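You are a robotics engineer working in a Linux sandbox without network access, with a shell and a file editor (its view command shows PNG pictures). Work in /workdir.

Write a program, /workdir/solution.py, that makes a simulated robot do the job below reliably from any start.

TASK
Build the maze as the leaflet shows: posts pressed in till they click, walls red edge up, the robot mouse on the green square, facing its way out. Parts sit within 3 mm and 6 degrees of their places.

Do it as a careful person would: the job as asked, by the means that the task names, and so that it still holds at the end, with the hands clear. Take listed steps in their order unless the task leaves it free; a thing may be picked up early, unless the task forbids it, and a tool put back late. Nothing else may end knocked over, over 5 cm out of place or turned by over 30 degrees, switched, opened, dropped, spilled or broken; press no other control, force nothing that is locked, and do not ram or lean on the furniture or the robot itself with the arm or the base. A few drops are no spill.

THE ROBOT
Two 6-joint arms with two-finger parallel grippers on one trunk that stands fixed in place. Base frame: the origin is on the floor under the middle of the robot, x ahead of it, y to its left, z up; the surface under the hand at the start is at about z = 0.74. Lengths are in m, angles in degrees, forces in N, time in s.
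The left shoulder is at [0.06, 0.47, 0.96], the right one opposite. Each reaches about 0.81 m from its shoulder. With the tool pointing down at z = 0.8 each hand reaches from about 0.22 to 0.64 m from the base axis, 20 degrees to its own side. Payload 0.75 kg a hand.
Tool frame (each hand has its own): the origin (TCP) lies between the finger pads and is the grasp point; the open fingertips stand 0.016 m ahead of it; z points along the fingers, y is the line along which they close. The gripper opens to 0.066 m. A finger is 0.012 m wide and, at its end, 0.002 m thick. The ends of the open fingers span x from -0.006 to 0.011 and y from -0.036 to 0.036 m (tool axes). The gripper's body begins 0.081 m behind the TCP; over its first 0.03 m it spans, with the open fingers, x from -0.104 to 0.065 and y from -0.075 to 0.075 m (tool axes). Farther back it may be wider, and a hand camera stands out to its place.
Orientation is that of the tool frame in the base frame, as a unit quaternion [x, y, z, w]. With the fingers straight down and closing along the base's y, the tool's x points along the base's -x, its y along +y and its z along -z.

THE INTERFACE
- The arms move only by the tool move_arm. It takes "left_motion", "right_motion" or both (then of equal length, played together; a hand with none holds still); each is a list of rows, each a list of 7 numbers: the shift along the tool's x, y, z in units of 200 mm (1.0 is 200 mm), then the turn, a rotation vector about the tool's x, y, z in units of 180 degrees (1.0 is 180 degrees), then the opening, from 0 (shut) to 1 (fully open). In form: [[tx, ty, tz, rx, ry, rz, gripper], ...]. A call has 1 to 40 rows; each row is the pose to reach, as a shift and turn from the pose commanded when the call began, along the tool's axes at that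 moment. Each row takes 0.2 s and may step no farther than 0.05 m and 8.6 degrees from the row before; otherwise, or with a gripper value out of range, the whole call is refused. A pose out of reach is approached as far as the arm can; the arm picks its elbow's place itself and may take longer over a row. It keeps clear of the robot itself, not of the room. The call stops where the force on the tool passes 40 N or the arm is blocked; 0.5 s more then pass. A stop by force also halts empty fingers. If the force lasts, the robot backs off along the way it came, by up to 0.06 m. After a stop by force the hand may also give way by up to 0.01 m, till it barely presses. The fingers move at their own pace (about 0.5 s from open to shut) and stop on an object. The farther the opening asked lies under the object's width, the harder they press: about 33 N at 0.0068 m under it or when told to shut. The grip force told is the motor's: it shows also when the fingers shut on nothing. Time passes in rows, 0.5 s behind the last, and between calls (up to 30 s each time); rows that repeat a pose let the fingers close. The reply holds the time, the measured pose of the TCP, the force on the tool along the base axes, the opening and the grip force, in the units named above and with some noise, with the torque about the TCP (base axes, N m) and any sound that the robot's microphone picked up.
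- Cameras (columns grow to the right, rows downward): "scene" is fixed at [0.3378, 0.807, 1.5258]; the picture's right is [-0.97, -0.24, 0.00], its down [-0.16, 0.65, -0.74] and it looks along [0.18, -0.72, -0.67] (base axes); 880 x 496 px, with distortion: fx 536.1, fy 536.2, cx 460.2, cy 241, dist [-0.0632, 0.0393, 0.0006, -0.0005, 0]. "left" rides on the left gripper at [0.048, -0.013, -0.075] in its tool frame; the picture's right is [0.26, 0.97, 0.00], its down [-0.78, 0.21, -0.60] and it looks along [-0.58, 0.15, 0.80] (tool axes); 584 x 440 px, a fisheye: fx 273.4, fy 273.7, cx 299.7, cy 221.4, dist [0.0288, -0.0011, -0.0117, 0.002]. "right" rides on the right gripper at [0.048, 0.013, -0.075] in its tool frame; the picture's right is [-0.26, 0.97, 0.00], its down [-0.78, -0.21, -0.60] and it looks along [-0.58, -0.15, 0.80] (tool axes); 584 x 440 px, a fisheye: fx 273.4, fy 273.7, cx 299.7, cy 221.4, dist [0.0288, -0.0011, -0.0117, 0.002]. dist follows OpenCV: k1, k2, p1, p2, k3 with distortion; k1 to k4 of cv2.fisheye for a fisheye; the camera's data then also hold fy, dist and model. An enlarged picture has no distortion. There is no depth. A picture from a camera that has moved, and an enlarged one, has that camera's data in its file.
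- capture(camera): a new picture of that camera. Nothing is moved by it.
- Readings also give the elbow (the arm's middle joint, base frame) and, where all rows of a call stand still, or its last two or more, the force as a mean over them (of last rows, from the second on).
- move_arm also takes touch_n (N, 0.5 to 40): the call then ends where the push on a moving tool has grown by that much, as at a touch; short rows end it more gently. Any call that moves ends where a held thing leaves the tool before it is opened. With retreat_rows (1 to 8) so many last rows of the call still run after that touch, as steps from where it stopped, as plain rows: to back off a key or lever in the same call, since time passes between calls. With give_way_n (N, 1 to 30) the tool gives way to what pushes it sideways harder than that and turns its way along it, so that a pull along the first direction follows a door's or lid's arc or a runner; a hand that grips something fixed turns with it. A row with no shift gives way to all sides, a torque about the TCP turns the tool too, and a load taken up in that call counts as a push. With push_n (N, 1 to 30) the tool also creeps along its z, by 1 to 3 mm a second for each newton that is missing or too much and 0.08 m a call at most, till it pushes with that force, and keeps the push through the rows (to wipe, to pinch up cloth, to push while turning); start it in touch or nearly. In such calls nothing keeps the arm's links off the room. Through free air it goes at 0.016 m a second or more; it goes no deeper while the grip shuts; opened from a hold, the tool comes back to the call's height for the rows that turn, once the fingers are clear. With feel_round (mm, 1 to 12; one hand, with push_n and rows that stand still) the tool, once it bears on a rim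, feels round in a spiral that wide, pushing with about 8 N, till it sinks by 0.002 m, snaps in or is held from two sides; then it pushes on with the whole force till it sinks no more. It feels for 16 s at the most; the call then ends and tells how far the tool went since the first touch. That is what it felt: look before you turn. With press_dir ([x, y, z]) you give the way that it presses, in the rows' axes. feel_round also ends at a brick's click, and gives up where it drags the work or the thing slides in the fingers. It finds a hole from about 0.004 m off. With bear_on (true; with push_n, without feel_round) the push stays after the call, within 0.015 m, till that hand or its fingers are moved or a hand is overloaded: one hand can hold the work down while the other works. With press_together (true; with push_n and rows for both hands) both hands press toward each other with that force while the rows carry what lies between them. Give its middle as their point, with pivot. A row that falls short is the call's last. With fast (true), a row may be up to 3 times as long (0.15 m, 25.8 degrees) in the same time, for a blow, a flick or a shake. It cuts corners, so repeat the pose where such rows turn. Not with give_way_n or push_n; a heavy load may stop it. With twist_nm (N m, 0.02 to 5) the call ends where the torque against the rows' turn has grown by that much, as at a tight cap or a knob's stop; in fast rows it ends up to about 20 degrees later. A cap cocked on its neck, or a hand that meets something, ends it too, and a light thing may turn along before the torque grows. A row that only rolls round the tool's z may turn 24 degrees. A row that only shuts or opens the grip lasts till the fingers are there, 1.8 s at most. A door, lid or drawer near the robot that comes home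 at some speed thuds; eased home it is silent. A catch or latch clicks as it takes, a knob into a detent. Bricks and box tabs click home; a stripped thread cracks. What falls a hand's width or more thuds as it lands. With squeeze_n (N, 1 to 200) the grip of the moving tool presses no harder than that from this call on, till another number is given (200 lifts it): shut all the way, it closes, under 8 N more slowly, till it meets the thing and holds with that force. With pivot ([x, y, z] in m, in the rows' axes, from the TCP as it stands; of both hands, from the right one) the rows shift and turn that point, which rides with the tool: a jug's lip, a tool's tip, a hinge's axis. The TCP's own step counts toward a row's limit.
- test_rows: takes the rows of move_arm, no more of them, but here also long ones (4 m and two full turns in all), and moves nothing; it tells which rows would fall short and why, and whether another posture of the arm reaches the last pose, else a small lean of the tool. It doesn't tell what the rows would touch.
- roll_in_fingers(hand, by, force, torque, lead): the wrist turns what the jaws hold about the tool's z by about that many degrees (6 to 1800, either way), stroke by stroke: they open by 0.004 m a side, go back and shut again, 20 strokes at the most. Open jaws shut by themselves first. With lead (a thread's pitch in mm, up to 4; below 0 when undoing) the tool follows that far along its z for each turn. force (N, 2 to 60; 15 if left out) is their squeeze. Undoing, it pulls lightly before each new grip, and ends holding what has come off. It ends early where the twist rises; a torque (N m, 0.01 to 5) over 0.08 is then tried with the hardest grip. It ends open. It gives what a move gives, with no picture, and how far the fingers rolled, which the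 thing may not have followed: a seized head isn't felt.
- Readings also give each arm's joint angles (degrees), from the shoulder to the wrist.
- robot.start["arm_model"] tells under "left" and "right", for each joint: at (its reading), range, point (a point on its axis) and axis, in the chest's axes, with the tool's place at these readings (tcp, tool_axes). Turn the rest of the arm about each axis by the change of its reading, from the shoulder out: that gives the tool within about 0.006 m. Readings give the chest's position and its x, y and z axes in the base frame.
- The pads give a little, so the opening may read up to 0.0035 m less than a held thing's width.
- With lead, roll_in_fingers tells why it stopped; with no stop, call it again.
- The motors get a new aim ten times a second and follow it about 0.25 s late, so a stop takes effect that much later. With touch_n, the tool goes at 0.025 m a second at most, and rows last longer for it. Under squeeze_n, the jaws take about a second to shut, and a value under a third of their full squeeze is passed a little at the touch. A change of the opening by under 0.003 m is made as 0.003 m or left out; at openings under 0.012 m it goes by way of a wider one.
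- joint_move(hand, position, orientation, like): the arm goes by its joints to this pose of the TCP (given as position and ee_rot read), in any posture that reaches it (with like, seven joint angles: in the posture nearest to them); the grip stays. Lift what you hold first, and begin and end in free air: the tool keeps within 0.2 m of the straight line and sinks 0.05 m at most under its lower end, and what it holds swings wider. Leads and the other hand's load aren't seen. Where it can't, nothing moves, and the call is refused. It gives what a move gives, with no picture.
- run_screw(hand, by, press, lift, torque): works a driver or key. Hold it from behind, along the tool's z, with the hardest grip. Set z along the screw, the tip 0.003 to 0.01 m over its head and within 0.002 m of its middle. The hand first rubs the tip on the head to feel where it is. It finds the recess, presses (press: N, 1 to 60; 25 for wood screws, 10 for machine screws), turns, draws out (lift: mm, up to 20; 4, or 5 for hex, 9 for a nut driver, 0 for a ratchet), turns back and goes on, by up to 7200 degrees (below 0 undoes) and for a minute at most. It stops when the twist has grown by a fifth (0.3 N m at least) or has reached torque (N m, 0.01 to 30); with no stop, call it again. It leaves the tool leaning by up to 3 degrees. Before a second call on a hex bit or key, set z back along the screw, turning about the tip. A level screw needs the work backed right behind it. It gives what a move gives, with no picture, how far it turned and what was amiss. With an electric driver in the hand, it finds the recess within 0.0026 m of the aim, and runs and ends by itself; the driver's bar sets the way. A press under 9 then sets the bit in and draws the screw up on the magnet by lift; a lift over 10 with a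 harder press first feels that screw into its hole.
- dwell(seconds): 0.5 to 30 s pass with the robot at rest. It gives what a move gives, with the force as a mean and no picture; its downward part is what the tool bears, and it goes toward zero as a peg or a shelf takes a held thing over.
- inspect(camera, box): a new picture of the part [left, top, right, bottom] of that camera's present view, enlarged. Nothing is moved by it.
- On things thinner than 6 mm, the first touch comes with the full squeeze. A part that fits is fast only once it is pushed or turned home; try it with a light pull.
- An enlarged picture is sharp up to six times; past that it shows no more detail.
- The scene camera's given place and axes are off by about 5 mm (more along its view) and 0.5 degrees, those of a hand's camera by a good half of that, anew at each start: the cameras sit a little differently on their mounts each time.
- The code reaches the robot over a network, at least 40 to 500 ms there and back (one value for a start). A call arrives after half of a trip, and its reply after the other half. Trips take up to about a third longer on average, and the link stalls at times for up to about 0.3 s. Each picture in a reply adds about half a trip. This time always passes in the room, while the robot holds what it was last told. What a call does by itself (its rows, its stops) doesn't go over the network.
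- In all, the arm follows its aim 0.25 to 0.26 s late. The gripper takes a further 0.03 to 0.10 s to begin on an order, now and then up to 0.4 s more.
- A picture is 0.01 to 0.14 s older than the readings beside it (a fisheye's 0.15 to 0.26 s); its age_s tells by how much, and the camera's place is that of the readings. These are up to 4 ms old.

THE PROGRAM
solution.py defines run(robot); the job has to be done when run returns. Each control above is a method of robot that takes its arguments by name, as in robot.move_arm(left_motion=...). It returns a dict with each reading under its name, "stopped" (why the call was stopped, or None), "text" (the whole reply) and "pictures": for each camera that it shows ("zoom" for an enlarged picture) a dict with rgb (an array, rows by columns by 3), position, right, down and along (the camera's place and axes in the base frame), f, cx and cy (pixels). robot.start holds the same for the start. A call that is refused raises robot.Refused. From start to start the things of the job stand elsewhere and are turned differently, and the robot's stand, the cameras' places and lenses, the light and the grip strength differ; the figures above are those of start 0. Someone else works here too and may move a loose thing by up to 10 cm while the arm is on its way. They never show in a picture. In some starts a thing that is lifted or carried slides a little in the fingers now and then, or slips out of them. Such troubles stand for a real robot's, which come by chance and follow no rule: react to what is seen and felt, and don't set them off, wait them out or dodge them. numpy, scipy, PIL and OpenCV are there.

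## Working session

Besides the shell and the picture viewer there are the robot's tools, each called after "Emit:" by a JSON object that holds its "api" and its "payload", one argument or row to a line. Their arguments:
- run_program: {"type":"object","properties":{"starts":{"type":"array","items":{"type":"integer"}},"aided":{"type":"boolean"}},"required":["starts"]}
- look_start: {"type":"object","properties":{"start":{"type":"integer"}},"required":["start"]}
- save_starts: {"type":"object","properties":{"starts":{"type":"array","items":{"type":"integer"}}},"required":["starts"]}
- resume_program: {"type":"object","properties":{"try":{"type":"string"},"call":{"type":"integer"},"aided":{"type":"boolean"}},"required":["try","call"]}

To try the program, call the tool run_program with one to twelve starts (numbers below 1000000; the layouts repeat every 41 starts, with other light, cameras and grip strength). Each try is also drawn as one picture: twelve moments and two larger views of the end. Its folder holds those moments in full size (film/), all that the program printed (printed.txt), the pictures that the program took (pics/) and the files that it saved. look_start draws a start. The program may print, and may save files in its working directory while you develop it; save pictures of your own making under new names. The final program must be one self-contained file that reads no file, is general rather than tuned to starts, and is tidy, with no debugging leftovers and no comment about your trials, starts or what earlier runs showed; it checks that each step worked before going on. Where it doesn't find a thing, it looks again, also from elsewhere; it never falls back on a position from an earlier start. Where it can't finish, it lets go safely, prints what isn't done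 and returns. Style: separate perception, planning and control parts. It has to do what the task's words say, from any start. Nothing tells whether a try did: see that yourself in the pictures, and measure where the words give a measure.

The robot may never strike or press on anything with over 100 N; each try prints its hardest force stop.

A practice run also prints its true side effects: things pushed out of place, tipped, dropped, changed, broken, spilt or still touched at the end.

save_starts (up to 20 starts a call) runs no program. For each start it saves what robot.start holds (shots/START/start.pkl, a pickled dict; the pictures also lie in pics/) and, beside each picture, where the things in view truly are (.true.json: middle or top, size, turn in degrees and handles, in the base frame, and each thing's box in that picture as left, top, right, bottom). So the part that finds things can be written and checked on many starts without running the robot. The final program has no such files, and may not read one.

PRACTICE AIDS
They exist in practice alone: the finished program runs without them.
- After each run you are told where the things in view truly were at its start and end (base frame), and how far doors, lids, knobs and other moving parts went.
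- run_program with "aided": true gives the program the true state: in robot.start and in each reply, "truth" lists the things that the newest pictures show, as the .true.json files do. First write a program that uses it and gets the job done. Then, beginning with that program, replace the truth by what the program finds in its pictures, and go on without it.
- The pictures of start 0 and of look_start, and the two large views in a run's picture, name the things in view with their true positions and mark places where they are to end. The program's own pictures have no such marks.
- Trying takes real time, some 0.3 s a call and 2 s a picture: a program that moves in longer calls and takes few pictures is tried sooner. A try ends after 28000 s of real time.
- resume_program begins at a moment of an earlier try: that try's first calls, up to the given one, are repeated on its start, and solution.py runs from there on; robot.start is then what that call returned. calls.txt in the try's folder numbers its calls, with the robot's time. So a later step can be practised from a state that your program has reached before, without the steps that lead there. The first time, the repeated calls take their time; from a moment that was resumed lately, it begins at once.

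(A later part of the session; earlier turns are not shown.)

```bash
cd /workdir && sed -n 280,335p src/60_job.py; cat src/25_finders.py
```

```text
            part.lose()
            raise Trouble(f"the {part.kind.name} is no longer there")
        if (apart(part.pose, expected) > [9 * MM, 9 * DEG]).any():
            raise Trouble(f"the {part.kind.name} has been moved")
        tool = part.pose @ planned
        if apart(tool, hand.tool)[1] > 2.5 * DEG:
            self.hover(hand, tool, height, rest=1)
        hand.descend(PINCH, apply(tool, PINCH), 1 * MM)
        self.clasp(hand, part, grasp, width)
        rise = hand.draw(PINCH, [5 * MM, 13 * MM] if part.kind.pegged else [10 * MM])
        if rise < 2 * MM and hand.draw(PINCH, [14 * MM]) < 2 * MM:
            self.abandon(hand, part)
            raise Trouble(f"the {part.kind.name} does not come up")
        hand.glide(raised(hand.tool, 35 * MM), rest=2)
        self.examine(hand, part)

    def clasp(self, hand, part, grasp, width):
        """Shut the fingers, and feel by their opening that they hold the part and nothing else."""
        opening, widest = hand.opening, {POST: 21 * MM, WALL: width + 0.7 * MM}.get(part.kind, width + 4 * MM)
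        tool = hand.tool  # dbg
        hand.grip(0.0)
        trace('clasp', hand.width / MM, width / MM, hand.force, gap6(hand.tool, tool)[:3] / MM)  # dbg
        if not 0.5 * width < hand.width < widest:
            part.misgrasps.append(apply(hand.tool, PINCH))
            hand.grip(opening)
            raise Trouble(f"the {hand.name} hand has no good hold of the {part.kind.name}")
        part.hand, part.held, part.width = hand, inv(grasp), width

    def abandon(self, hand, part):
        """Let go of a part that is stuck."""
        part.misgrasps.append(apply(hand.tool, PINCH))
        hand.travel([hand.q])
        hand.grip(min(hand.width + 2 * GAP, FULL_OPENING))
        part.lose()

    def put(self, hand, part, place, stop, opening):
        """Lower the part into its place and let go."""
        foot = -part.kind.peg * EZ
        end, axis = apply(stop, foot), stop[:3, 2]
        depth = place.pose[2, 3] + place.entry - stop[2, 3]
        mouth = end + depth * axis
        out, side, _ = hand.bearings(mouth)
        self.park(hand.other)
        before, unseen, bias = part.held, 0, np.zeros(3)
        for attempt, aside in enumerate(np.array([0, 0, 1, -1, 0, 2, -2]) * MM):
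            self.hover(hand, pose(depth * axis - 3 * MM * out) @ stop @ inv(part.held), 15 * MM)
            seen = self.examine(hand, part, twice=not part.kind.pegged or unseen > 0)
            unseen += not seen
            if unseen > 3:
                self.lay_down(hand, part)
                raise Trouble(f"what the {hand.name} hand holds does not look like a {part.kind.name}")
            if (apart(part.held, before) > [4 * MM, 5 * DEG]).any():
                raise Trouble(f"the {part.kind.name} has slid in the fingers")
            trace(' twist', gap6(stop, part.pose)[3:] / DEG)  # dbg
            if not seen or apart(stop, part.pose)[1] > 2 * DEG:
                continue


# How far a part may be from where it is expected, as shift and turn.
RESTING = np.array([5 * MM, 5 * MM, 1.5 * MM, 0.4 * DEG, 0.4 * DEG, 6 * DEG])
HELD = np.array([4 * MM, 1 * MM, 4 * MM, 2 * DEG, 10 * DEG, 2 * DEG])
ASKEW = np.repeat([3 * MM, 3 * DEG], 3)
TUMBLED = np.repeat([6 * MM, 10 * DEG], 3)


def fit_part(kind, view, starts, spread, solids, reach, others=()):
    """The best fit of a part from several starting poses, searching reach metres around."""
    def model(T, eye):
        return kind.edges(apply(inv(T), eye)), placed(T, kind.solids) + solids

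    eye, middle = view.eye, apply(starts[0], kind.middle)
    between = np.linspace(eye, middle, 30)
    solids = [solid for solid in solids if solid.heights(between).max(1).min() < 60 * MM]
    scale = view.lens.focal[0] / np.linalg.norm(eye - middle)
    reaches = [int(np.clip(share * reach * scale, 3, 24)) for share in (1, 0.5, 0.25, 0.1)]
    best = None
    for start in starts:
        best = better(best, fit_edges([view, *others], start, model, spread, reaches))
        if best.convinces(0.85):
            break
    return best


def refit_part(kind, view, expected, spread, solids, pinch=None):
    """Fit a part near where it is expected, and search wider while the fit is poor.

    A fit from a wider search has to be clearly better, and to lie between the fingers if they pinch it.
    """
    about = pose(apply(expected, kind.middle) if pinch is None else pinch)
    searches = [[T @ inv(about) @ expected for T in scattered(about, size * spread, count)]
                for size, count in ((0.3, 8), (1, 24), (2.5, 60))]
    axes = [axis for axis in expected[:3, :3].T if np.linalg.norm(axis * spread[:3]) > 0.7 * spread[:3].max()]
    searches.append([pose(way * shift * axis) @ expected for shift in np.arange(5, 41, 5) * MM
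                     for way in (1, -1) for axis in axes])
    best = None
    for starts in searches:
        fit = fit_part(kind, view, starts, spread, solids, 4 * MM)
        held = pinch is None or kind.hull.at(fit.pose).heights(pinch).max() < 2 * MM
        if not best or held and fit.score > best.score * (1.05 + apart(fit.pose, best.pose)[0] / (100 * MM)):
            best = fit
        if best.convinces(0.8):
            break
    return best


def held_part(kind, view, mount, guesses):
    """The pose of a part in the tool frame: it may have slid or swung between the pads."""
    camera, view.pose = view.pose, mount
    fit = better(*(refit_part(kind, view, guess, HELD, [], PINCH) for guess in guesses))
    view.pose = camera
    return fit


def held_in_both(kind, own, side, guesses, solids):
    """The fit of a part in a hand to that hand's own view and one from the side."""
    starts = [T for guess in guesses for T in scattered(guess, 0.5 * ASKEW, 6)]
    fit = fit_part(kind, side, starts, ASKEW, solids, 7 * MM, [own])
    return fit_part(kind, side, scattered(fit.pose, 0.2 * ASKEW, 4), ASKEW, solids, 3 * MM, [own])


def rolled(held, width):
    """The poses of a post in the tool frame if it has rolled till it is so wide between the pads."""
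    flat = wrap(np.arctan2(held[1, 1], held[1, 0]), 90 * DEG)
    turn = max(np.arcsin(min(width / (19.8 * MM), 1)) - 45 * DEG, 0)
    return [held @ upright((0, 0, 0), flat + way * turn) for way in (1, -1)]


def standing_parts(kind, count, view, centre, solids):
    """Poses of upright parts of a kind around the centre that the solids do not account for."""
    yaws = np.arange(0, 360 // len(kind.twins), 5 if kind is WALL else 15) * DEG
    mark = kind.pattern[0][1].mean(0)
    centre = np.r_[centre[:2], 0.0 if kind.pegged else TABLE]
    pattern = [(colour, points - mark * [1, 1, 0]) for colour, points in kind.pattern]
    poses, failures = [], 0
    for match in colour_matches(view, centre, 0.25, 1.5 * MM, pattern, yaws):
        spot = apply(match, mark[2] * EZ)
        behind = spot + 12 * MM * unit(spot - view.eye)
        if view.covered(behind[None], solids)[0] or distances(spot[None], solids, 10 * MM)[0] < 5 * MM:
            continue
        turns = [0] if kind is WALL else yaws
        starts = [T @ upright((0, 0, 0), turn) @ pose(-mark * [1, 1, 0])
                  for T in scattered(match, RESTING * [1, 1, 0, 0, 0, 0], max(24 // len(turns), 5)) for turn in turns]
        fit = fit_part(kind, view, starts, RESTING, solids, 5 * MM)
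        fit = fit_part(kind, view, scattered(fit.pose, 0.3 * RESTING, 4), RESTING, solids, 3 * MM)
        keep('spot', (kind.name, fit.pose, fit.agree, fit.seen, shows(view, kind.pattern, fit.pose)))  # dbg
        if fit.convinces(0.72, 55) and shows(view, kind.pattern, fit.pose) > 0.25:
            poses.append(upright(np.r_[fit.pose[:2, 3], centre[2]], yaw_of(fit.pose)))
            solids = solids + placed(poses[-1], kind.solids)
            trace('  spot', kind.name, fit.pose[:3, 3] / MM, yaw_of(fit.pose) / DEG, fit.agree, fit.seen)  # dbg
        else:
            failures += 1
        if failures > 4 or len(poses) == count:
            break
    return poses


class Outlines:
    """A kind's edges as they look from every side, for finding a part that lies anyhow.

    They are matched against small maps of the picture, one for each direction of an edge.
    """

    CELL, SIZE, MARGIN, WAYS, SAMPLES = 2 * MM, 96, 24, 8, 48
    FULL, UNKNOWN = 5, 2

    def __init__(self, kind):
        self.kind, turns, cells, weights = kind, [], [], []
        sector = 2 * np.pi / len(kind.twins)
        for up in np.arange(-84, 90, 12) * DEG:
            for around in np.linspace(0, sector, 1 + int(sector * np.cos(up) / (12 * DEG)), endpoint=False):
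                axes = facing(-np.r_[np.cos(up) * np.cos(around), np.cos(up) * np.sin(around), np.sin(up)])
                places, angles, length = self._sketch(axes)
                for spin in np.arange(0, 360, 10) * DEG:
                    x, y = (np.round(places @ rot(spin * EZ)[:2, :2].T / self.CELL).astype(int) + self.MARGIN).T
                    way = np.round((angles + spin) / np.pi * self.WAYS).astype(int) % self.WAYS
                    turns.append(rot(spin * EZ) @ axes.T)
                    cells.append((way * self.SIZE + y) * self.SIZE + x)
                    weights.append(length ** 0.3)
        self.turns, self.cells, self.weights = np.array(turns), np.array(cells), np.array(weights)

    def _sketch(self, axes, distance=0.26):
        """Evenly spread samples of the edges seen along the axes' z, and how long those edges are."""
        eye = self.kind.middle - distance * axes[:, 2]
        edges = self.kind.edges(eye)
        edges = moved(inv(pose(eye, axes)), edges[~hidden(edges[:, :3], eye, self.kind.solids)])
        edges = edges[np.abs(edges[:, 5]) < 0.93]
        places, angles = distance * edges[:, :2] / edges[:, 2:3], np.arctan2(edges[:, 4], edges[:, 3])
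        keys = np.round(np.c_[places / (4 * MM), angles % np.pi / (45 * DEG)])
        index = np.sort(np.unique(keys, axis=0, return_index=True)[1])
        chosen = index[np.linspace(0, len(index) - 1, self.SAMPLES).astype(int)]
        return places[chosen], angles[chosen], len(index)

    def _maps(self, view, tile, solids):
        """How well the picture, laid on the tile, shows an edge of each direction near each cell."""
        offsets = (np.arange(3 * self.SIZE) - 1 - 1.5 * self.SIZE) * self.CELL / 3
        points = apply(tile, np.stack(np.meshgrid(offsets, offsets, [0.0]), -1).reshape(-1, 3))
        uv, inside = view.pixels(points)
        image = cv2.GaussianBlur(view.sample(uv.reshape(len(offsets), -1, 2)), (0, 0), 0.7)
        gx, gy = (cv2.Sobel(image, -1, *order, scale=0.25) for order in ((1, 0), (0, 1)))
        behind = points.reshape(len(offsets), -1, 3)[1::3, 1::3].reshape(-1, 3)
        behind = behind + 0.4 * (behind - view.eye)
        known = view.covered(behind, solids).reshape(self.SIZE, -1) | ~inside.reshape(len(offsets), -1)[1::3, 1::3]
        known = cv2.dilate(known.astype(np.uint8), np.ones((3, 3)))
        fresh = cv2.resize(1 - known, image.shape[:2], interpolation=cv2.INTER_NEAREST)
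        strength, maps = np.sqrt((gx ** 2 + gy ** 2).sum(2)) + 1e-3, []
        for angle in np.arange(self.WAYS) * np.pi / self.WAYS:
            across = np.linalg.norm(gy * np.cos(angle) - gx * np.sin(angle), axis=2)
            answer = fresh * np.tanh(np.maximum(across - 4, 0) / 20) * (across / strength) ** 8
            answer = np.round(self.FULL * cv2.dilate(answer, np.ones((7, 7)))[1::3, 1::3])
            maps.append(np.maximum(answer, self.UNKNOWN * known))
        return np.array(maps, np.uint8)

    def matches(self, view, point, solids):
        """The best poses of a part near the point, with their scores."""
        tile = pose(point, facing(point - view.eye))
        maps, span = self._maps(view, tile, solids), self.SIZE - 2 * self.MARGIN
        if (maps > self.UNKNOWN).any(0).sum() < 150:
            return []
        windows = np.lib.stride_tricks.sliding_window_view(np.append(maps, maps[0]), span * self.SIZE)
        sums = np.array([windows[cells].sum(0, np.uint8).reshape(span, -1)[:, :span] for cells in self.cells])
        sums = sums.reshape(len(sums), -1)
        scores = (sums.max(1) / self.SAMPLES - self.UNKNOWN) * self.weights
        result = []
        for n in scores.argsort()[::-1][:60]:
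            y, x = (np.array(divmod(sums[n].argmax(), span)) - span / 2) * self.CELL
            result.append((scores[n], tile @ pose((x, y, 0), self.turns[n]) @ pose(-self.kind.middle)))
        return result


outlines = functools.lru_cache(maxsize=None)(Outlines)


def on_board(T):
    return (np.abs(T[:2, 3]) < [141 * MM, 186 * MM]).all()


def floor_under(points, solids):
    """The height of the table, the racks or the maze floor at the points."""
    return np.where(distances(points * [1, 1, 0] - 3 * MM * EZ, solids, 1 * MM) < 0, 0.0, TABLE)


def grounded(kind, T, eye, solids):
    """The pose moved along the line of sight until the part touches the floor or sits in a hole."""
    points, ray = apply(T, kind.points), apply(T, kind.middle) - eye
    height = points[:, 2].min() - floor_under(points.mean(0, keepdims=True), solids)[0]
    if kind.pegged and tilt_of(T) < 10 * DEG:
        height = T[2, 3]
    return pose(-ray * height / ray[2]) @ T


def levelled(kind, T):
    """The pose with its most level side made quite level."""
    normal = max((T @ kind.twins)[:, :3, :3].transpose(0, 2, 1).reshape(-1, 3), key=lambda axis: abs(axis[2]))
    lean = np.cross(normal * np.sign(normal[2]), EZ)
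    return turned_about(T, apply(T, kind.middle), unit(lean) * np.arcsin(np.linalg.norm(lean)))


def colour_evidence(kind, view, T, solids):
    """Above zero where the view shows the part's colour as it should, below where it does not."""
    colour, points = kind.pattern[0]
    rise = unit(apply(inv(T), view.eye) - points.mean(0))[2]
    points = apply(T, points)
    uv, inside = view.pixels(points)
    inside &= ~view.covered(points, solids)
    if rise < kind.glimpse or inside.mean() < 0.3:
        return 0.0
    return tint(view.sample(uv[None, inside]), colour).mean() - 0.2


def fallen_parts(kind, view, centre, solids):
    """Fits of what may be a part that lies anyhow around the centre."""
    eye, standing = view.eye, [solid for solid in solids if solid.high[2] > 1 * MM]
    offsets = range(-160, 161, 80)
    tiles = np.array([(x, y, 5) for x in offsets for y in offsets]) * MM + centre * [1, 1, 0]
    tiles = tiles[view.pixels(tiles)[1] & (np.linalg.norm(tiles - eye, axis=1) < 1.7 * eye[2])]
    matches = [match for tile in tiles for match in outlines(kind).matches(view, tile, standing)]
    starts = []
    for _, T in sorted(matches, key=lambda match: -match[0]):
        T = grounded(kind, T, eye, solids)
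        near = [other for other in starts if kind.between(T, other) < 15 * MM]
        fresh = all(apart(kind.like(T, other), other)[1] > 20 * DEG for other in near)
        if fresh and len(starts) < 40 and len(near) < 14:
            starts.append(T)
    starts += [grounded(kind, levelled(kind, T), eye, solids) for T in starts]
    fits = ranked(fit_part(kind, view, [T], TUMBLED, solids, 7 * MM) for T in starts)[:14]
    return [fit_part(kind, view, scattered(fit.pose, 0.4 * TUMBLED, 8), TUMBLED, solids, 4 * MM) for fit in fits]


def credible(kind, fit, views, solids, share):
    """Whether a fit is good, shows no wrong colour and rests on something without sinking in."""
    gaps = distances(apply(fit.pose, np.vstack([kind.middle, kind.points])), solids, 20 * MM)
    sunk = 2 * MM + kind.peg * (tilt_of(fit.pose) < 15 * DEG)
    evidence = sum(colour_evidence(kind, view, fit.pose, solids) for view in views)
    return (fit.convinces(share - 0.12 * bool(kind.contours), 40) and evidence > -0.12 and gaps[0] > -1.5 * MM
            and -sunk - 8 * MM / len(views) < gaps.min() < 12 * MM / len(views))


def suspects(kind, view, centre, solids):
    """The two likeliest poses of a part that was lost near the centre."""
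    poses = standing_parts(kind, 1, view, centre, solids)
    for fit in ranked(fallen_parts(kind, view, centre, solids)):
        if credible(kind, fit, [view], solids, 0.64) and all(kind.between(fit.pose, T) > 25 * MM for T in poses):
            poses.append(fit.pose)
    return poses[:2]


def pin_down(kind, views, T, solids):
    """The fit of a part near T to views from several sides, and how sure it is which end is up."""
    def fitted(starts, spread):
        fit = fit_part(kind, views[-1], starts, spread, solids, 7 * MM, views[:-1])
        return fit_part(kind, views[-1], scattered(fit.pose, 0.3 * spread, 8), spread, solids, 3 * MM, views[:-1])

    def either_end(T):
        flat = grounded(kind, levelled(kind, T), eye, solids)
        resting = fitted(scattered(flat, RESTING * [0.6, 0.6, 0, 0, 0, 1], 8), RESTING * [1, 1, 0.3, 1, 1, 1])
        leaning = fitted([T], TUMBLED)
        return resting if resting.score > 0.8 * leaning.score else leaning

    eye = views[0].eye
    ray = unit(apply(T, kind.middle) - eye)
    guesses = [T, grounded(kind, levelled(kind, T), eye, solids)]
    fit = fitted([pose(shift * MM * ray) @ guess for shift in (0, -6, 6, -12, 12, -20) for guess in guesses], TUMBLED)
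    if not fit.convinces(0.75):
        fit = better(fit, fitted(scattered(fit.pose, TUMBLED, 30), TUMBLED))
    fits = [either_end(fit.pose), either_end(fit.pose @ pose(HEIGHT * EZ, rot(np.pi * EX)))]
    scores = [fit.share + sum(colour_evidence(kind, view, fit.pose, solids) for view in views) for fit in fits]
    return fits[np.argmax(scores)], np.ptp(scores)


class Part:
    """One part of the kit, as last seen; certain once it has been seen there from two sides."""

    def __init__(self, kind):
        self.kind, self.pose, self.missing, self.certain = kind, None, True, False
        self.hand, self.held, self.width = None, None, 0.0
        self.clicked, self.misgrasps = False, []

    def solids(self):
        if self.missing:
            return []
        return placed(self.hand.tool @ self.held if self.hand else self.pose, self.kind.solids)

    def lose(self):
        if self.hand:
            self.pose = self.hand.tool @ self.held
        self.hand, self.missing = None, True


class Scene:
    """What is known of the table."""

    def __init__(self):
        self.parts = [Part(kind) for kind in KINDS for _ in range(kind.count)]
        leaflet = [(x + 0.45 * z, y, z) for x in (0.18, 0.3) for y in (-0.19, 0.19) for z in (TABLE, 0.26)]
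        self.fixtures = RIM_SOLIDS + [box((-900, 900), (-900, 900), (-100, -12)),
                                      box((-150, 150), (-205, 205), (-12, 0)), Solid(leaflet)]

    def solids(self, without=None):
        return self.fixtures + [solid for part in self.parts if part is not without for solid in part.solids()]

    def missing(self):
        return [part for part in self.parts if part.missing]

    def enter(self, part, T):
        """Note where a part is; one that stands on its peg off the board stands in a rack."""
        if part.kind.pegged and tilt_of(T) < 5 * DEG and not on_board(T):
            self.fixtures.append(box((-28, 28), (-28, 28), (-12, 0)).at(upright(T[:3, 3] * [1, 1, 0], yaw_of(T))))
        part.pose, part.missing = T, False

    def discover(self, view, centre):
        """Take in the parts not seen before that stand in the view."""
        for kind in KINDS:
            unseen = [part for part in self.parts if part.kind is kind and part.pose is None]
            poses = standing_parts(kind, len(unseen), view, centre, self.solids()) if unseen else []
            for part, T in zip(unseen, poses):
                self.enter(part, T)

    def recheck(self, view, parts):
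        """Lose those of the parts that the view shows to be gone."""
        for part in parts:
            if not part.missing and not part.hand and view.pixels(part.pose[None, :3, 3])[1][0]:
                starts = scattered(part.pose, 0.5 * RESTING, 8)
                fit = fit_part(part.kind, view, starts, RESTING, self.solids(part), 4 * MM)
                trace('  recheck', part.kind.name, fit.agree, fit.seen)  # dbg
                if fit.seen > 60 and fit.share < 0.45:
                    part.lose()
```

```bash
cd /workdir && ls runs | tail -8; grep -n "PUT post" runs/062_start18/trace.txt | tail -5; grep -n "TROUBLE" runs/062_start18/trace.txt
```

```text
061_start17
061_start3
061_start6
061_start8
062_start10
062_start14
062_start18
062_start19
225:[214 p61] == PUT post goal [-45.  -90.    1.5] r lean 40 hd 91 roll 1 J2 49 J4 52 J5 51 cost 0.17
273:[253 p66] == PUT post goal [-45.  -90.    1.5] r lean 47 hd -2 roll -2 J2 46 J4 -62 J5 42 cost 1.48
293:[270 p68] == PUT post relay [-45.    0.    1.5] r lean 56 hd 91 roll -1 J2 60 J4 73 J5 51 cost 8.15
301:[275 p70] == PUT post relay [-45.    0.    1.5] r lean 57 hd 93 roll -1 J2 60 J4 74 J5 53 cost 9.18
308:[281 p71] == PUT post relay [-45.    0.    1.5] r lean 58 hd 94 roll -1 J2 61 J4 74 J5 54 cost 12.47
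271:[252 p66] TROUBLE the post has slid in the fingers
289:[266 p68] TROUBLE the post has slid in the fingers
299:[274 p70] TROUBLE the post has slid in the fingers
304:[277 p71] TROUBLE the post has slid in the fingers
371:[336 p78] TROUBLE the post is not where it was put
```

```bash
cd /workdir && sed -n 212,375p runs/062_start18/trace.txt | cut -c1-220
```

```text
[201 p59]   way left 0.00 0 4.00 10
[203 p59]   way right 0.00 0 2.00 10
[205 p60] locate post 171 178 [-45.41  -0.62   2.12] moved [-0.14 -1.94 -0.42  0.42  0.11 -0.4 ] TRUE d [ 0.4  0.7 -0.6] dyaw -0.4 tilt 0/0.2
[205 p60]    from [-6.23  2.28 32.01]
[206 p60]    down 14.51 [-3.16  1.43 14.74]
[207 p60]    down 5.75 [-0.9   0.63  7.14]
[208 p60]    down 1.38 [0.32 0.25 1.52]
[209 p60]    down 0.00 [0.31 0.69 0.42]
[210 p60] clasp 13.30 14.00 [-13.41  -9.94   3.85] [ 0.41  0.91 -0.1 ]
[211 p60]    draw [ 0.21 -0.5   5.34] [-3.1 -3.1 -3.2]
[212 p60]    draw [-1.68  0.79 10.02] [ 0.  -1.2 -5.8]
[214 p61] examine 143 169 slip [ 2.74  0.27 -0.38  0.78 -0.42 -0.27] board 207 231 [0.31 0.42 0.09] at [-46.99  -0.87  47.14] TRUE d [-0.1  0.7 -0.6] dyaw 0.0 tilt 1/0.7
[214 p61] CHECKPOINT taken 214
[214 p61] == PUT post goal [-45.  -90.    1.5] r lean 40 hd 91 roll 1 J2 49 J4 52 J5 51 cost 0.17
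[214 p61]   way right 0.00 0 2.00 3
[216 p62] examine 145 171 slip [ 0.07 -0.03 -0.07 -0.08  0.04  0.04] board 120 150 [-0.21  0.15  0.96] at [-51.35 -92.85  26.64] TRUE d [ 0.4  0.8 -0.1] dyaw -0.9 tilt 1/0.2
[216 p62]  twist [0.09 0.19 0.12]
[216 p62]    from [-3.7   1.81 16.64]
[217 p62]    down 6.82 [-2.77  1.51  6.3 ]
[218 p62]    down 1.91 [-0.93  0.84  1.99]
[219 p62]    down 0.00 [-0.08  0.32  0.02]
[220 p62]    feel [-2.  0.] [-1.42  0.07 -1.16] [-15.02   2.54   3.5 ]
[221 p62]    feel [-1.42  0.07] [-0.37 -0.59 -1.49] [-15.05   1.4    5.8 ]
[222 p62]    feel [0.13 0.  ] [-0.21 -0.66 -1.52] [-17.33   2.24   5.7 ]
[223 p62]    feel [1.13 0.  ] [ 1.   -0.52 -1.52] [-18.19   2.3    6.3 ]
[224 p62]    feel [2.13 0.  ] [ 1.89 -0.38 -1.14] [-19.01   2.72   6.9 ]
[225 p62]    feel [3.13 0.  ] [ 2.45  0.09 -1.33] [-19.4    2.26   7.9 ]
[226 p62]    draw [-0.59 -0.3   3.61] [-0.6 -3.6 -5.5]
[226 p62]   way right 0.00 0 2.00 1
[228 p63] examine 150 174 slip [ 1.55  1.43 -1.36 -2.12  3.4   1.04] board 111 152 [-0.02  0.18  0.69] at [-52.08 -93.89  23.98] TRUE d [ 0.4  0.9 -0.4] dyaw -0.6 tilt 5/4.3
[228 p63]  twist [ 3.54 -2.36 -0.55]
[228 p63]   way right 0.00 0 2.00 1
[230 p64] examine 150 174 slip [ 0.12  0.01 -0.07 -0.04  0.21 -0.09] board 127 162 [-0.1  -0.01  0.49] at [-51.49 -91.7   24.42] TRUE d [ 0.5  0.7 -0.9] dyaw -1.0 tilt 0/0.1
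[230 p64]  twist [ 0.08 -0.05 -0.02]
[230 p64]    from [-3.1   1.82 14.42]
[231 p64]    down 5.71 [-2.79  0.98  7.39]
[232 p64]    down 1.36 [-0.62 -0.08  2.56]
[233 p64]    down 0.00 [-0.13 -0.07  0.37]
[234 p64]    feel [-2.  0.] [-0.06 -0.23 -0.42] [-12.61   2.65   5.  ]
[235 p64]    feel [0.44 0.  ] [ 2.22 -0.85 -0.14] [-11.72   1.53   4.9 ]
[236 p64]    feel [2.72 0.  ] [ 5.04 -1.42 -0.22] [-13.26   2.8    5.  ]
[237 p64]    draw [-0.37  0.07  3.85] [-7.1 -2.5 -1. ]
[237 p64]   way right 0.00 0 2.00 1
[239 p65] examine 148 174 slip [-0.01 -0.04  0.05 -0.02  0.01 -0.13] board 126 167 [-0.15  0.01  0.38] at [-52.95 -91.49  25.05] TRUE d [-0.1  0.6 -0.5] dyaw -0.2 tilt 0/0.2
[239 p65]  twist [-0.21 -0.11 -0.22]
[239 p65]    from [-4.08  4.94 15.05]
[240 p65]    down 6.02 [-2.55 -2.17  6.98]
[241 p65]    down 1.51 [-0.79 -1.19  1.86]
[242 p65]    down 0.00 [ 1.47  0.03 -0.31]
[243 p65]    feel [-2.  0.] [-0.98  0.34 -1.3 ] [-8.69  1.71  4.2 ]
[244 p65]    feel [-0.98  0.34] [-0.57  0.19 -1.82] [-16.07   2.34   5.4 ]
[245 p65]    feel [-0.57  0.19] [-0.52  0.2  -1.83] [-17.16   1.81   6.9 ]
[246 p65]    feel [0.43 0.  ] [-0.28  0.25 -1.78] [-17.77   2.32   7.1 ]
[247 p65]    feel [1.43 0.  ] [ 0.72  0.72 -1.68] [-18.89   2.85   7.4 ]
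[248 p65]    feel [2.43 0.  ] [ 1.38  1.26 -1.78] [-19.63   2.42   8.  ]
[249 p65]    feel [3.43 0.  ] [ 1.63  1.42 -1.7 ] [-20.19   3.01   7.2 ]
[250 p65]    draw [-0.02  0.05  4.4 ] [ 7.   2.6 -5.5]
[250 p65]   way right 0.00 0 2.00 1
[252 p66] examine 150 174 slip [ 1.57  0.57 -1.72 -0.36  3.51  0.89] board 128 165 [-0.2   0.2   0.65] at [-52.67 -93.74  25.22] TRUE d [ 0.3  0.8 -0.7] dyaw -0.7 tilt 5/3.7
[252 p66] TROUBLE the post has slid in the fingers
[253 p66] CHECKPOINT recovered 253
[253 p66] == PUT post goal [-45.  -90.    1.5] r lean 47 hd -2 roll -2 J2 46 J4 -62 J5 42 cost 1.48
[253 p66]   way right 0.00 0 0.59 17
[255 p67] examine 134 174 slip [ 0.28 -0.14 -0.01  0.48  0.42  0.18] board 189 196 [-0.01 -0.19  0.17] at [-51.09 -95.87  25.73] TRUE d [ 1.  -0.2 -0.2] dyaw -0.5 tilt 1/0.6
[255 p67]  twist [ 0.25 -0.52  0.46]
[255 p67]    from [-5.52 -0.62 15.73]
[256 p67]    down 6.36 [-1.18  0.52  6.61]
[257 p67]    down 1.68 [0.65 1.4  1.94]
[258 p67]    down 0.00 [1.4  0.04 0.02]
[259 p67]    feel [-2.  0.] [-0.74 -0.56 -0.84] [-9.03 -1.36  4.3 ]
[260 p67]    feel [-0.74 -0.56] [-0.03 -0.47 -1.12] [-12.62  -1.78   6.2 ]
[261 p67]    feel [0.47 0.  ] [ 1.06 -0.4  -1.27] [-13.89  -1.12   6.4 ]
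[262 p67]    feel [1.56 0.  ] [ 1.42 -0.3  -1.26] [-13.8   -1.32   6.6 ]
[263 p67]    feel [2.56 0.  ] [ 2.44  0.1  -1.33] [-15.14  -0.6    6.4 ]
[264 p67]    draw [ 0.01 -1.25  3.48] [-2.9 -5.6 -1.4]
[264 p67]   way right 0.00 0 2.00 1
[266 p68] examine 138 179 slip [ 0.68 -0.68 -6.92  1.93  8.96  0.47] board 188 194 [-0.27  0.33  0.22] at [-54.51 -96.2   27.38] TRUE d [ 3.1 -0.1 -4.7] dyaw 2.1 tilt 4/8.9
[266 p68] TROUBLE the post has slid in the fingers
[268 p68]    draw [-1.1  -0.29  8.78] [ 6.9  9.2 -5.7]
[269 p68]    draw [-2.54 -1.1  10.6 ] [-2.1 -1.8 -4.6]
[270 p68] CHECKPOINT recovered 270
[270 p68] == PUT post relay [-45.    0.    1.5] r lean 56 hd 91 roll -1 J2 60 J4 73 J5 51 cost 8.15
[270 p68]   way right 0.00 0 2.00 17
[272 p69] examine 139 178 slip [ 1.3  -1.03  2.94  1.94  1.38  0.09] board 219 274 [ 0.19 -0.31 -0.12] at [-50.18  -1.99  23.11] TRUE d [-0.6  1.6 -1.6] dyaw 3.6 tilt 6/1.8
[272 p69]  twist [1.47 0.98 1.64]
[272 p69]   way right 0.00 0 2.00 1
[274 p70] examine 144 184 slip [-0.12 -0.2   4.15 -0.37 -0.53  0.05] board 219 291 [-0.11  0.18  0.1 ] at [-53.36   0.1   22.57] TRUE d [-0.7 -1.9  0.9] dyaw 3.6 tilt 7/0.8
[274 p70] TROUBLE the post has slid in the fingers
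[275 p70] CHECKPOINT recovered 275
[275 p70] == PUT post relay [-45.    0.    1.5] r lean 57 hd 93 roll -1 J2 60 J4 74 J5 53 cost 9.18
[275 p70]   way right 0.00 0 2.00 1
[277 p71] examine 148 181 slip [ 0.16  0.25 -4.    0.46  0.8   0.31] board 213 268 [ 0.16 -0.25 -0.37] at [-53.53  -6.73  22.49] TRUE d [-0.5  1.5 -1. ] dyaw 4.4 tilt 7/0.9
[277 p71] TROUBLE the post has slid in the fingers
[279 p71]    draw [ 0.51 -0.55  9.94] [-1.9 -0.1 -5.1]
[280 p71]    draw [ 1.21 -0.78 17.72] [-1.8 -0.4 -4.8]
[281 p71] CHECKPOINT recovered 281
[281 p71] == PUT post relay [-45.    0.    1.5] r lean 58 hd 94 roll -1 J2 61 J4 74 J5 54 cost 12.47
[281 p71]   way right 0.00 0 2.00 2
[283 p72] examine 147 185 slip [ 0.11 -0.24  3.86 -0.52  1.09 -0.13] board 222 297 [-0.07  0.18 -0.03] at [-52.32  -0.31  23.37] TRUE d [-0.7 -2.   1.1] dyaw 3.4 tilt 7/1.0
[283 p72]  twist [ 1.02 -0.1  -0.55]
[283 p72]    from [-2.47  4.91 13.37]
[284 p72]    down 5.19 [-1.73 -0.39  6.25]
[285 p72]    down 1.09 [-0.04 -1.18  1.7 ]
[286 p72]    down 0.00 [ 0.6  -0.12  0.7 ]
[287 p72]    feel [-2.  0.] [-1.36  0.09 -2.38] [-13.84   2.13   4.3 ]
[288 p72]    feel [-1.36  0.09] [-0.48  0.34 -2.46] [-15.18   2.5    5.9 ]
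[289 p72]    feel [0.02 0.  ] [ 0.66 -0.27 -2.56] [-15.8    3.57   6.2 ]
[290 p72]    feel [1.16 0.  ] [ 1.96  0.37 -2.36] [-18.13   4.23   6.3 ]
[291 p72]    feel [2.46 0.  ] [ 3.17  1.13 -2.24] [-16.95   2.31   7.6 ]
[292 p72]    draw [-1.32  1.4   2.62] [-0.8 -1.1 -6. ]
[292 p72]   way right 0.00 0 2.00 1
[294 p73] examine 156 185 slip [-0.04  0.14 -0.08 -0.11 -0.48  0.2 ] board 238 323 [ 0.09 -0.06  0.29] at [-51.92  -0.83  24.15] TRUE d [-0.2 -2.   1.4] dyaw 4.0 tilt 8/0.7
[294 p73]  twist [-0.58 -0.36 -0.02]
[294 p73]    from [-2.4   4.47 14.15]
[295 p73]    down 5.58 [-2.65  1.23  7.16]
[296 p73]    down 1.29 [-1.06 -0.34  2.7 ]
[297 p73]    down 0.00 [0.41 0.03 0.59]
[298 p73]    feel [-2.  0.] [-1.57 -0.02 -1.71] [-13.26   2.83   4.6 ]
[299 p73]    feel [-1.57 -0.02] [-0.88 -0.05 -2.46] [-13.11   3.68   5.5 ]
[300 p73]    feel [-0.88 -0.05] [-0.16 -0.27 -2.27] [-14.81   3.56   6.2 ]
[301 p73]    feel [0.34 0.  ] [ 0.89 -0.21 -2.17] [-14.53   3.56   6.2 ]
[302 p73]    feel [1.39 0.  ] [ 1.9   0.05 -2.06] [-16.23   3.01   6.1 ]
[303 p73]    feel [2.4 0. ] [ 2.75  0.84 -2.26] [-17.5    3.59   6.1 ]
[304 p73]    feel [3.4 0. ] [ 3.69  1.48 -1.67] [-16.22   4.     5.3 ]
[305 p73]    draw [-1.84  0.51  4.46] [12.2  5.5 -6. ]
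[305 p73]   way right 0.00 0 2.00 1
[307 p74] examine 155 186 slip [ 0.25  0.07 -0.46 -0.05  0.54  0.14] board 237 314 [-0.14 -0.01 -0.12] at [-53.42  -3.01  23.74] TRUE d [-0.6 -2.1  0.8] dyaw 3.9 tilt 8/0.4
[307 p74]  twist [ 0.39 -0.19 -0.08]
[307 p74]    from [-5.1   2.9  13.74]
[308 p74]    down 5.37 [-2.52 -0.63  7.28]
[309 p74]    down 1.18 [-0.39 -0.94  1.91]
[310 p74]    down 0.00 [0.34 0.28 0.53]
[311 p74]    feel [-2.  0.] [-1.62  0.31 -0.47] [-14.3    4.07   4.2 ]
[312 p74]    feel [-1.  0.] [-0.78  0.17 -1.55] [-14.52   3.44   5.7 ]
[313 p74]    feel [-0.78  0.17] [ 0.56 -0.18 -2.03] [-14.38   3.72   5.1 ]
[314 p74]    feel [1.06 0.  ] [ 1.71 -0.18 -1.96] [-15.29   4.65   5.4 ]
[315 p74]    feel [2.21 0.  ] [ 3.05  0.12 -1.98] [-16.63   4.74   6.2 ]
[316 p74]    draw [-1.7   1.09 -0.03] [ 4.2  1.2 -4.9]
[316 p74]   way right 0.00 0 2.00 1
[318 p75] examine 153 185 slip [-0.34 -0.05  0.25  0.19 -1.96 -0.15] board 239 323 [-0.15 -0.02  0.05] at [-52.29  -1.01  24.66] TRUE d [-0.7 -1.5  0.8] dyaw 3.9 tilt 8/2.0
[318 p75]  twist [-1.98  0.06 -0.09]
[318 p75]    from [-2.6   5.71 14.67]
[319 p75]    down 5.83 [-2.13  1.62  7.74]
[320 p75]    down 1.42 [-0.41  0.95  2.62]
[321 p75]    down 0.00 [ 0.22  0.51 -0.17]
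[322 p75]    feel [-2.  0.] [-2.3   0.51 -1.95] [-11.86   2.52   5.5 ]
[323 p75]    feel [-2.3   0.51] [-1.95  0.43 -2.15] [-10.87   2.51   4.9 ]
[324 p75]    feel [-1.3  0. ] [-1.13  0.   -3.35] [-12.97   4.51   5.1 ]
[325 p75]    sink [-44.77  -1.38   2.77] [-11.   -5.9   5.4]
[326 p75]    sink [-44.82  -1.39   2.76] [-12.8  -9.    7. ]
[327 p75]    sink [-44.52  -1.07   2.73] [-15.6 -10.4   9.3]
[328 p75]    sink [-44.29  -0.23   1.98] [-12.4 -10.6   9.4]
[329 p75] TEXT move_arm None ['heard: thud, thud']
[329 p75] release
[330 p75]    draw [-0.54 -0.69 11.09] [-1.4 -2.2 -5.4]
[332 p76] check post 72 148 [-44.78  -1.8   36.76] moved [ 0.22 -1.8  36.76 -3.15  0.04 -0.56] TRUE d [ 89.8   1.  -36.2] dyaw 0.6 tilt 0/3.2
[332 p76]   way right 0.00 0 4.00 6
[334 p77]   way right 0.00 0 4.00 8
[336 p78] scrutinise post 2 93 367 sure 0.38 [-53.99  -1.26  38.89] False TRUE d [95.6  0.9 -7.8] dyaw -1.6 tilt 0/167.3
[336 p78] TROUBLE the post is not where it was put
[337 p78] CHECKPOINT recovered 337
[337 p78]   way right 0.00 0 4.00 10
[339 p78]   way left 0.00 0 4.00 9
[341 p79] survey [-45.   0.] True
```

```bash
cd /workdir && grep -l feel_round dev/*.py dev/*/*.py 2>/dev/null | head; grep -l "feel_round" runs/*/calls.txt | head; cat src/10_kit.py | sed -n 1,140p
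```

```text
dev/e12.py


# ----------------------------------------------------------------------------
# The kit and its leaflet
# ----------------------------------------------------------------------------

PITCH = 90 * MM
HEIGHT = 40 * MM
TABLE = -12 * MM

# Grid points are (column, row) as in the leaflet's view from above.  Within a
# step the far places come first, since the hands reach over the near ones.
POST_HOLES = [(3, 2), (2, 2), (3, 1), (1, 2), (2, 1), (1, 1)]
WALL_LINES = [((0, 2), (1, 2)), ((1, 1), (2, 1)), ((1, 0), (1, 1)),
              ((2, 2), (2, 3)), ((2, 2), (3, 2)), ((3, 1), (3, 2))]
GREEN_CELL = (0.5, 0.5)
GOLD_CELL = (2.5, 2.5)

RED, GREEN = (1, -1, 0), (-1, 1, 0)
ANY = (0, 0, 0)
WHITE, BLACK, GOLD, BLUE = (0, 0.3, 0.7), (-0.3, -0.7, -0.3), (0.5, 0.5, -1), (-1, 0, 1)


def grid(column, row, z=0.0):
    return np.array([(row - 1.5) * PITCH, (2 - column) * PITCH, z])


def wall_place(a, b):
    return upright((grid(*a) + grid(*b)) / 2, 0 if a[0] == b[0] else 90 * DEG)


def line(a, b, inward, colour, count):
    """Edge samples, one a row: point, direction, way into the face, colour."""
    a, b = np.array(a, float), np.array(b, float)
    points = a + np.outer((np.arange(count) + 0.5) / count, b - a)
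    return np.hstack([points, np.tile(np.r_[unit(b - a), inward, colour], (count, 1))])


def rectangle(centre, hx, hy, colour, nx, ny, side=1):
    c, rows = np.array(centre, float), []
    for s in (-1, 1):
        rows.append(line(c + [-0.85 * hx, s * hy, 0], c + [0.85 * hx, s * hy, 0], -s * side * EY, colour, nx))
        rows.append(line(c + [s * hx, -0.85 * hy, 0], c + [s * hx, 0.85 * hy, 0], -s * side * EX, colour, ny))
    return np.vstack(rows)


def moved(T, edges):
    R = T[:3, :3].T
    return np.hstack([apply(T, edges[:, :3]), edges[:, 3:6] @ R, edges[:, 6:9] @ R, edges[:, 9:]])


def post_top(count):
    ribs = [rectangle((a * 5.1 * MM, b * 5.1 * MM, HEIGHT), 1.9 * MM, 1.9 * MM, RED, count, count)
            for a in (-1, 1) for b in (-1, 1)]
    return np.vstack(ribs + [rectangle((0, 0, HEIGHT), 3.3 * MM, 3.3 * MM, RED, count, count)])


def crease(a, b, count):
    """Samples of an edge without a known colour, between points in millimetres."""
    return line(np.array(a) * MM, np.array(b) * MM, 0 * EX, ANY, count)


def repeated(rows, times):
    """The edges and their copies, turned evenly about the vertical."""
    return np.vstack([moved(upright((0, 0, 0), 2 * np.pi * k / times), np.vstack(rows)) for k in range(times)])


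def socket(centre):
    c = centre + 0.1 * MM * EZ
    return np.vstack([rectangle(c, 6.6 * MM, 6.6 * MM, WHITE, 4, 4),
                      rectangle(c, 3.6 * MM, 3.6 * MM, WHITE, 3, 3, side=-1)])


RIM_POSTS = [(i, j) for i in range(5) for j in range(4) if (i, j) not in POST_HOLES]
RIM_WALLS = ([((i, j), (i, j + 1)) for i in (0, 4) for j in range(3)]
             + [((i, j), (i + 1, j)) for j in (0, 3) for i in range(4)])


def board_edges():
    rows = [socket(grid(*hole)) for hole in POST_HOLES + [GOLD_CELL]]
    rows += [moved(pose(grid(*point)), post_top(1)) for point in RIM_POSTS]
    for ends in RIM_WALLS:
        T = wall_place(*ends)
        rows.append(moved(T, rectangle((0, 0, HEIGHT), 40 * MM, 5.9 * MM, RED, 12, 0)))
        s = -np.sign(T[:3, 1] @ T[:3, 3])
        rows.append(moved(T, line((-34 * MM, s * 6 * MM, 0), (34 * MM, s * 6 * MM, 0), EZ, WHITE, 8)))
    for cell, colour in ((GREEN_CELL, GREEN), (GOLD_CELL, GOLD)):
        rows.append(rectangle(grid(*cell, 0.1 * MM), 33 * MM, 33 * MM, colour, 12, 12))
    return np.vstack(rows)


def patch(centre, length, width):
    """Points all over a level rectangle, from millimetres."""
    shares = np.linspace(-0.45, 0.45, 25)
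    return (np.array(list(itertools.product(length * shares, width * shares[::3], [0]))) + centre) * MM


BOARD_EDGES = board_edges()
BOARD_PATTERN = [(RED, np.vstack([apply(wall_place(*ends), patch((0, 0, 40), 90, 12)) for ends in RIM_WALLS])),
                 (GREEN, grid(*GREEN_CELL) + patch((0, 0, 0), 66, 66))]
RIM_SOLIDS = ([box((x - 6, x + 6), (-186, 186), (0, 40)) for x in (-135, 135)]
              + [box((-141, 141), (y - 6, y + 6), (0, 40)) for y in (-180, 180)])

PEG_EDGES = repeated([crease((3.45, 3.45, -7), (3.45, 3.45, 0), 5), crease((3.45, -3, -7.5), (3.45, 3, -7.5), 4),
                      crease((2.45, -2, -9), (2.45, 2, -9), 3)], 4)
PEG_SOLID = Solid(np.vstack([box((-3.45, 3.45), (-3.45, 3.45), (-7.5, 0)).corners,
                             box((-2.45, 2.45), (-2.45, 2.45), (-9, 0)).corners]))
POST_EDGES = np.vstack([post_top(3), PEG_EDGES, repeated(
    [crease((7, 7, 1), (7, 7, 39), 20)]
    + [crease((7, y, 1), (7, y, 37), 10) for y in (-2.1, 2.1)]
    + [crease((7, y * 2.6, 0), (7, y * 6.6, 0), 4) for y in (-1, 1)], 4)])
POST_SOLIDS = ([box((a * 2.1, a * 7), (b * 2.1, b * 7), (0, 38)) for a in (-1, 1) for b in (-1, 1)]
               + [box((-3.45, 3.45), (-3.45, 3.45), (0, 40)), PEG_SOLID])
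WALL_EDGES = np.vstack([rectangle((0, 0, HEIGHT), 37.5 * MM, 5.9 * MM, RED, 20, 5), repeated(
    [crease((-35, 6, 0), (35, 6, 0), 16)]
    + [crease((x, 6, 3), (x, 6, 39), 8) for x in (-37.5, 37.5)]
    + [crease((41, y, 3), (41, y, 39), 6) for y in (-1.6, 1.6)], 2)])
WALL_SOLIDS = [box((-37.5, 37.5), (-6, 6), (0, 40)), box((-41, 41), (-1.6, 1.6), (0, 40))]


def ring(radius, z, count):
    """Samples of a level circle, in millimetres."""
    return repeated([crease((radius, -1, z), (radius, 1, z), 1)], count)


def outline(corners, z, colour, spacing):
    """Samples of a level, anticlockwise polygon of one colour, in millimetres."""
    corners = np.array([(x, y, z) for x, y in corners]) * MM
    return np.vstack([line(a, b, unit(np.cross(EZ, b - a)), colour, int(np.linalg.norm(b - a) / (spacing * MM)))
                      for a, b in zip(corners, np.roll(corners, -1, 0))])


def mirrored(half):
    return half + [(x, -y) for x, y in half[::-1] if y]


class Contour:
    """The outline of a rounded solid, which depends on where the eye is."""

    def __init__(self, solid, colour):
```

```bash
cd /workdir && cat dev/hooks.py; cat dev/sub.py; cat dev/scan.py
```

```text
import pickle, os, time
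np.set_printoptions(suppress=True,precision=2,linewidth=200)
_S={'f':None,'n':0,'pic':0,'t':None,'clock':0}
def trace(*a):
    if _S['t'] is None: return
    print(f"[{_S['n']} p{_S['pic']}]",*[f'{x:.2f}' if isinstance(x,float) else x for x in a],file=_S['t'],flush=True)
def keep(name,obj):
    if _S['f']: pickle.dump(('keep',name,obj),_S['f']);_S['f'].flush()
def vdump(v):
    return dict(pic=v.pic,pose=v.pose,blinds=[b.corners for b in v.blinds])
_vi=View.__init__
def _vi2(s,p): _vi(s,p);s.pic=p.get('n')
View.__init__=_vi2
class Log:
    def __init__(s,robot):
        s.r=robot;s.start=robot.start;s.Refused=robot.Refused;_S['f']=open('log.pkl','wb');_S['t']=open('trace.txt','w');s.put('start',{},robot.start)
    def put(s,name,kw,r):
        d=dict(r)
        for k,v in d.get('pictures',{}).items():
            if name!='start': _S['pic']+=1
            v['n']=_S['pic']
        if 'pictures' in d: d['pictures']={k:{a:b for a,b in v.items() if a!='rgb'} for k,v in d['pictures'].items()}
        pickle.dump((name,kw,d),_S['f']);_S['f'].flush()
        if 'truth' in r: s.truth=r['truth']
        if name!='start':
            ex=[l for l in r.get('text','').split('\n') if not l.startswith(('clock','left_','right_','chest','left joints','right joints')) and 'times; it has' not in l and l.strip()]
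            if name in('capture',): ex=[]
            if ex or r.get('stopped'): trace('TEXT',name,r.get('stopped'),ex)
    def __getattr__(s,name):
        def f(**kw):
            slip=False
            if name=='move_arm' and _S.get('slip') is not None:
                key=list(kw)[0];rows=kw[key]
                if rows[0][6]==0 and len(rows)>=4:
                    k=int(_S['slip']*(len(rows)-1));_S['slip']=None;slip=True
                    rows=(rows+rows[-1:]*3)[:min(k+3,40)];kw={key:[r[:6]+[0.9 if i in(k,k+1) else 0] for i,r in enumerate(rows)]}
            r=getattr(s.r,name)(**kw)
            if slip: r['stopped']='(test) the held thing left the tool'
            _S['n']+=1;s.put(name,kw,r);return r
        return f
def loadlog(d):
    out=[]
    with open(d+'/log.pkl','rb') as f:
        while True:
            try: out.append(pickle.load(f))
            except EOFError: return out
def picfiles(d):
    import glob
    return [None]+[f for f in sorted(glob.glob(d+'/pics/*.png'),key=lambda f:int(f.split('/')[-1].split('_')[0])) if not f.split('/')[-1].startswith('000_')]
def loadview(d,n,T=None,blinds=()):
    import json
    f=picfiles(d)[n];p=json.load(open(f[:-4]+'.json'));p['rgb']=cv2.imread(f)[:,:,::-1].copy();p['n']=n;v=View(p)
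    if T is not None: v.pose=T
    v.blinds=[Solid(b) for b in blinds]
    return v
def stash(name,hands,extra=None):
    out={}
    for h in hands:
        d={k:v for k,v in h.__dict__.items() if k not in('robot','reply','chain','model','friction','lens')}
        m=dict(h.model.__dict__);m.pop('chain');m['sightings']=[(q,f.__dict__) for q,f in m['sightings']]
        out[h.name]=(d,h.chain.__dict__,m,h.friction.__dict__,h.lens.__dict__)
    pickle.dump((out,extra),open(f'/workdir/dev/state_{name}.pkl','wb'));print('stash',name,'at call',_S['n'])
def unstash(name,robot):
    out,extra=pickle.load(open(f'/workdir/dev/state_{name}.pkl','rb'));hs=[]
    def mk(c,d): o=c.__new__(c);o.__dict__.update(d);return o
    for n in('left','right'):
        d,c,m,f,l=out[n];h=mk(Hand,d);h.robot=robot;h.chain=mk(Chain,c);h.friction=mk(Friction,f);h.lens=mk(Lens,l)
        h.model=mk(Calibration,m);h.model.chain=h.chain;h.model.sightings=[(q,mk(Fit,f)) for q,f in m['sightings']];hs.append(h)
    return hs[0],hs[1],extra

def describe(h,T):
    q=h.model.inverse(T[None])[0]/DEG;z=T[:3,2]
    return f"{h.name[0]} lean {np.degrees(np.arctan2(-T[2,0],-T[2,2])):.0f} hd {np.degrees(np.arctan2(z[1],z[0])):.0f} roll {np.degrees(np.arcsin(T[2,1])):.0f} J2 {q[1]:.0f} J4 {q[3]:.0f} J5 {q[4]:.0f}"
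_NAMES={'post':'maze post','wall':'maze wall','beacon':'goal beacon','mouse':'robot mouse'}
def true_gap(robot,kind,T):
    c=[t for t in getattr(robot,'__dict__',{}).get('truth',[]) if t['name']==_NAMES[kind.name]]
    if not c: return ''
    m=apply(T,kind.middle)+[0.56,0,0.752];t=min(c,key=lambda t:np.linalg.norm(t['centre']-m))
    return f"TRUE d {np.round((t['centre']-m)/MM,1)} dyaw {wrap(t['yaw']*DEG+(kind.name=='mouse')*90*DEG-yaw_of(T),2*np.pi/len(kind.twins))/DEG:.1f} tilt {t['tilt']}/{tilt_of(T)/DEG:.1f}"
import io,copyreg
class _P(pickle.Pickler):
    def persistent_id(s,o):
        if isinstance(o,Log): return ('robot',)
        if isinstance(o,Kind): return ('kind',o.name)
        if isinstance(o,type) and globals().get(o.__name__) is o and o.__module__==Log.__module__: return ('class',o.__name__)
def checkpoint(b,tag):
    n=_S['n']+_S.get('base',0)
    with open(f'state_{n}.pkl','wb') as f: _P(f).dump((n,b))
    trace('CHECKPOINT',tag,n)
def restore(robot,path):
    class U(pickle.Unpickler):
        def persistent_load(s,p):
            if p[0]=='robot': return robot
            if p[0]=='kind': return next(k for k in KINDS if k.name==p[1])
            return globals()[p[1]]
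    n,b=U(open(path,'rb')).load();_S['base']=n
    for h in b.hands:
        h.shape=Shape(h.side)
        if not hasattr(h.friction,'offset'): h.friction=Friction(h.chain)
    return b
def sub(p,*pairs):
    s=open(p).read()
    for a,b in pairs:
        if isinstance(a,tuple):
            i=s.index(a[0]);j=s.index(a[1],i) if a[1] else len(s);s=s[:i]+b+s[j:]
        else:
            assert s.count(a)==1,(p,a,s.count(a));s=s.replace(a,b)
    open(p,'w').write(s)
import sys,re,glob,numpy as np
for d in sorted(glob.glob(f'/workdir/runs/{int(sys.argv[1]):03d}_*'),key=lambda d:int(d.split('start')[1])):
    L=open(d+'/trace.txt').read().split('\n');print('=====',d.split('/')[-1],len(L),L[-2][:60])
    for l in L:
        show=False
        m=re.search(r'locate (\w+) (\d+) (\d+) \[(.*?)\] moved \[(.*?)\]',l)
        if m:
            g=np.array(m[5].split(),float);show=np.abs(g[:3]).max()>3.5 or abs(g[5])>6 or int(m[2])<0.62*int(m[3])
        m=re.search(r'examine (\d+) (\d+) slip \[(.*?)\] board (\d+) (\d+)',l)
        if m:
            g=np.array(m[3].split(),float);show=np.abs(g[:3]).max()>4.5 or np.abs(g[3:]).max()>6 or int(m[1])<0.6*int(m[2])
        if 'TEXT' in l and not('snap' in l or 'click' in l): show=True
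        if 'TROUBLE' in l: show=True
        if show: print(l[:230])
```

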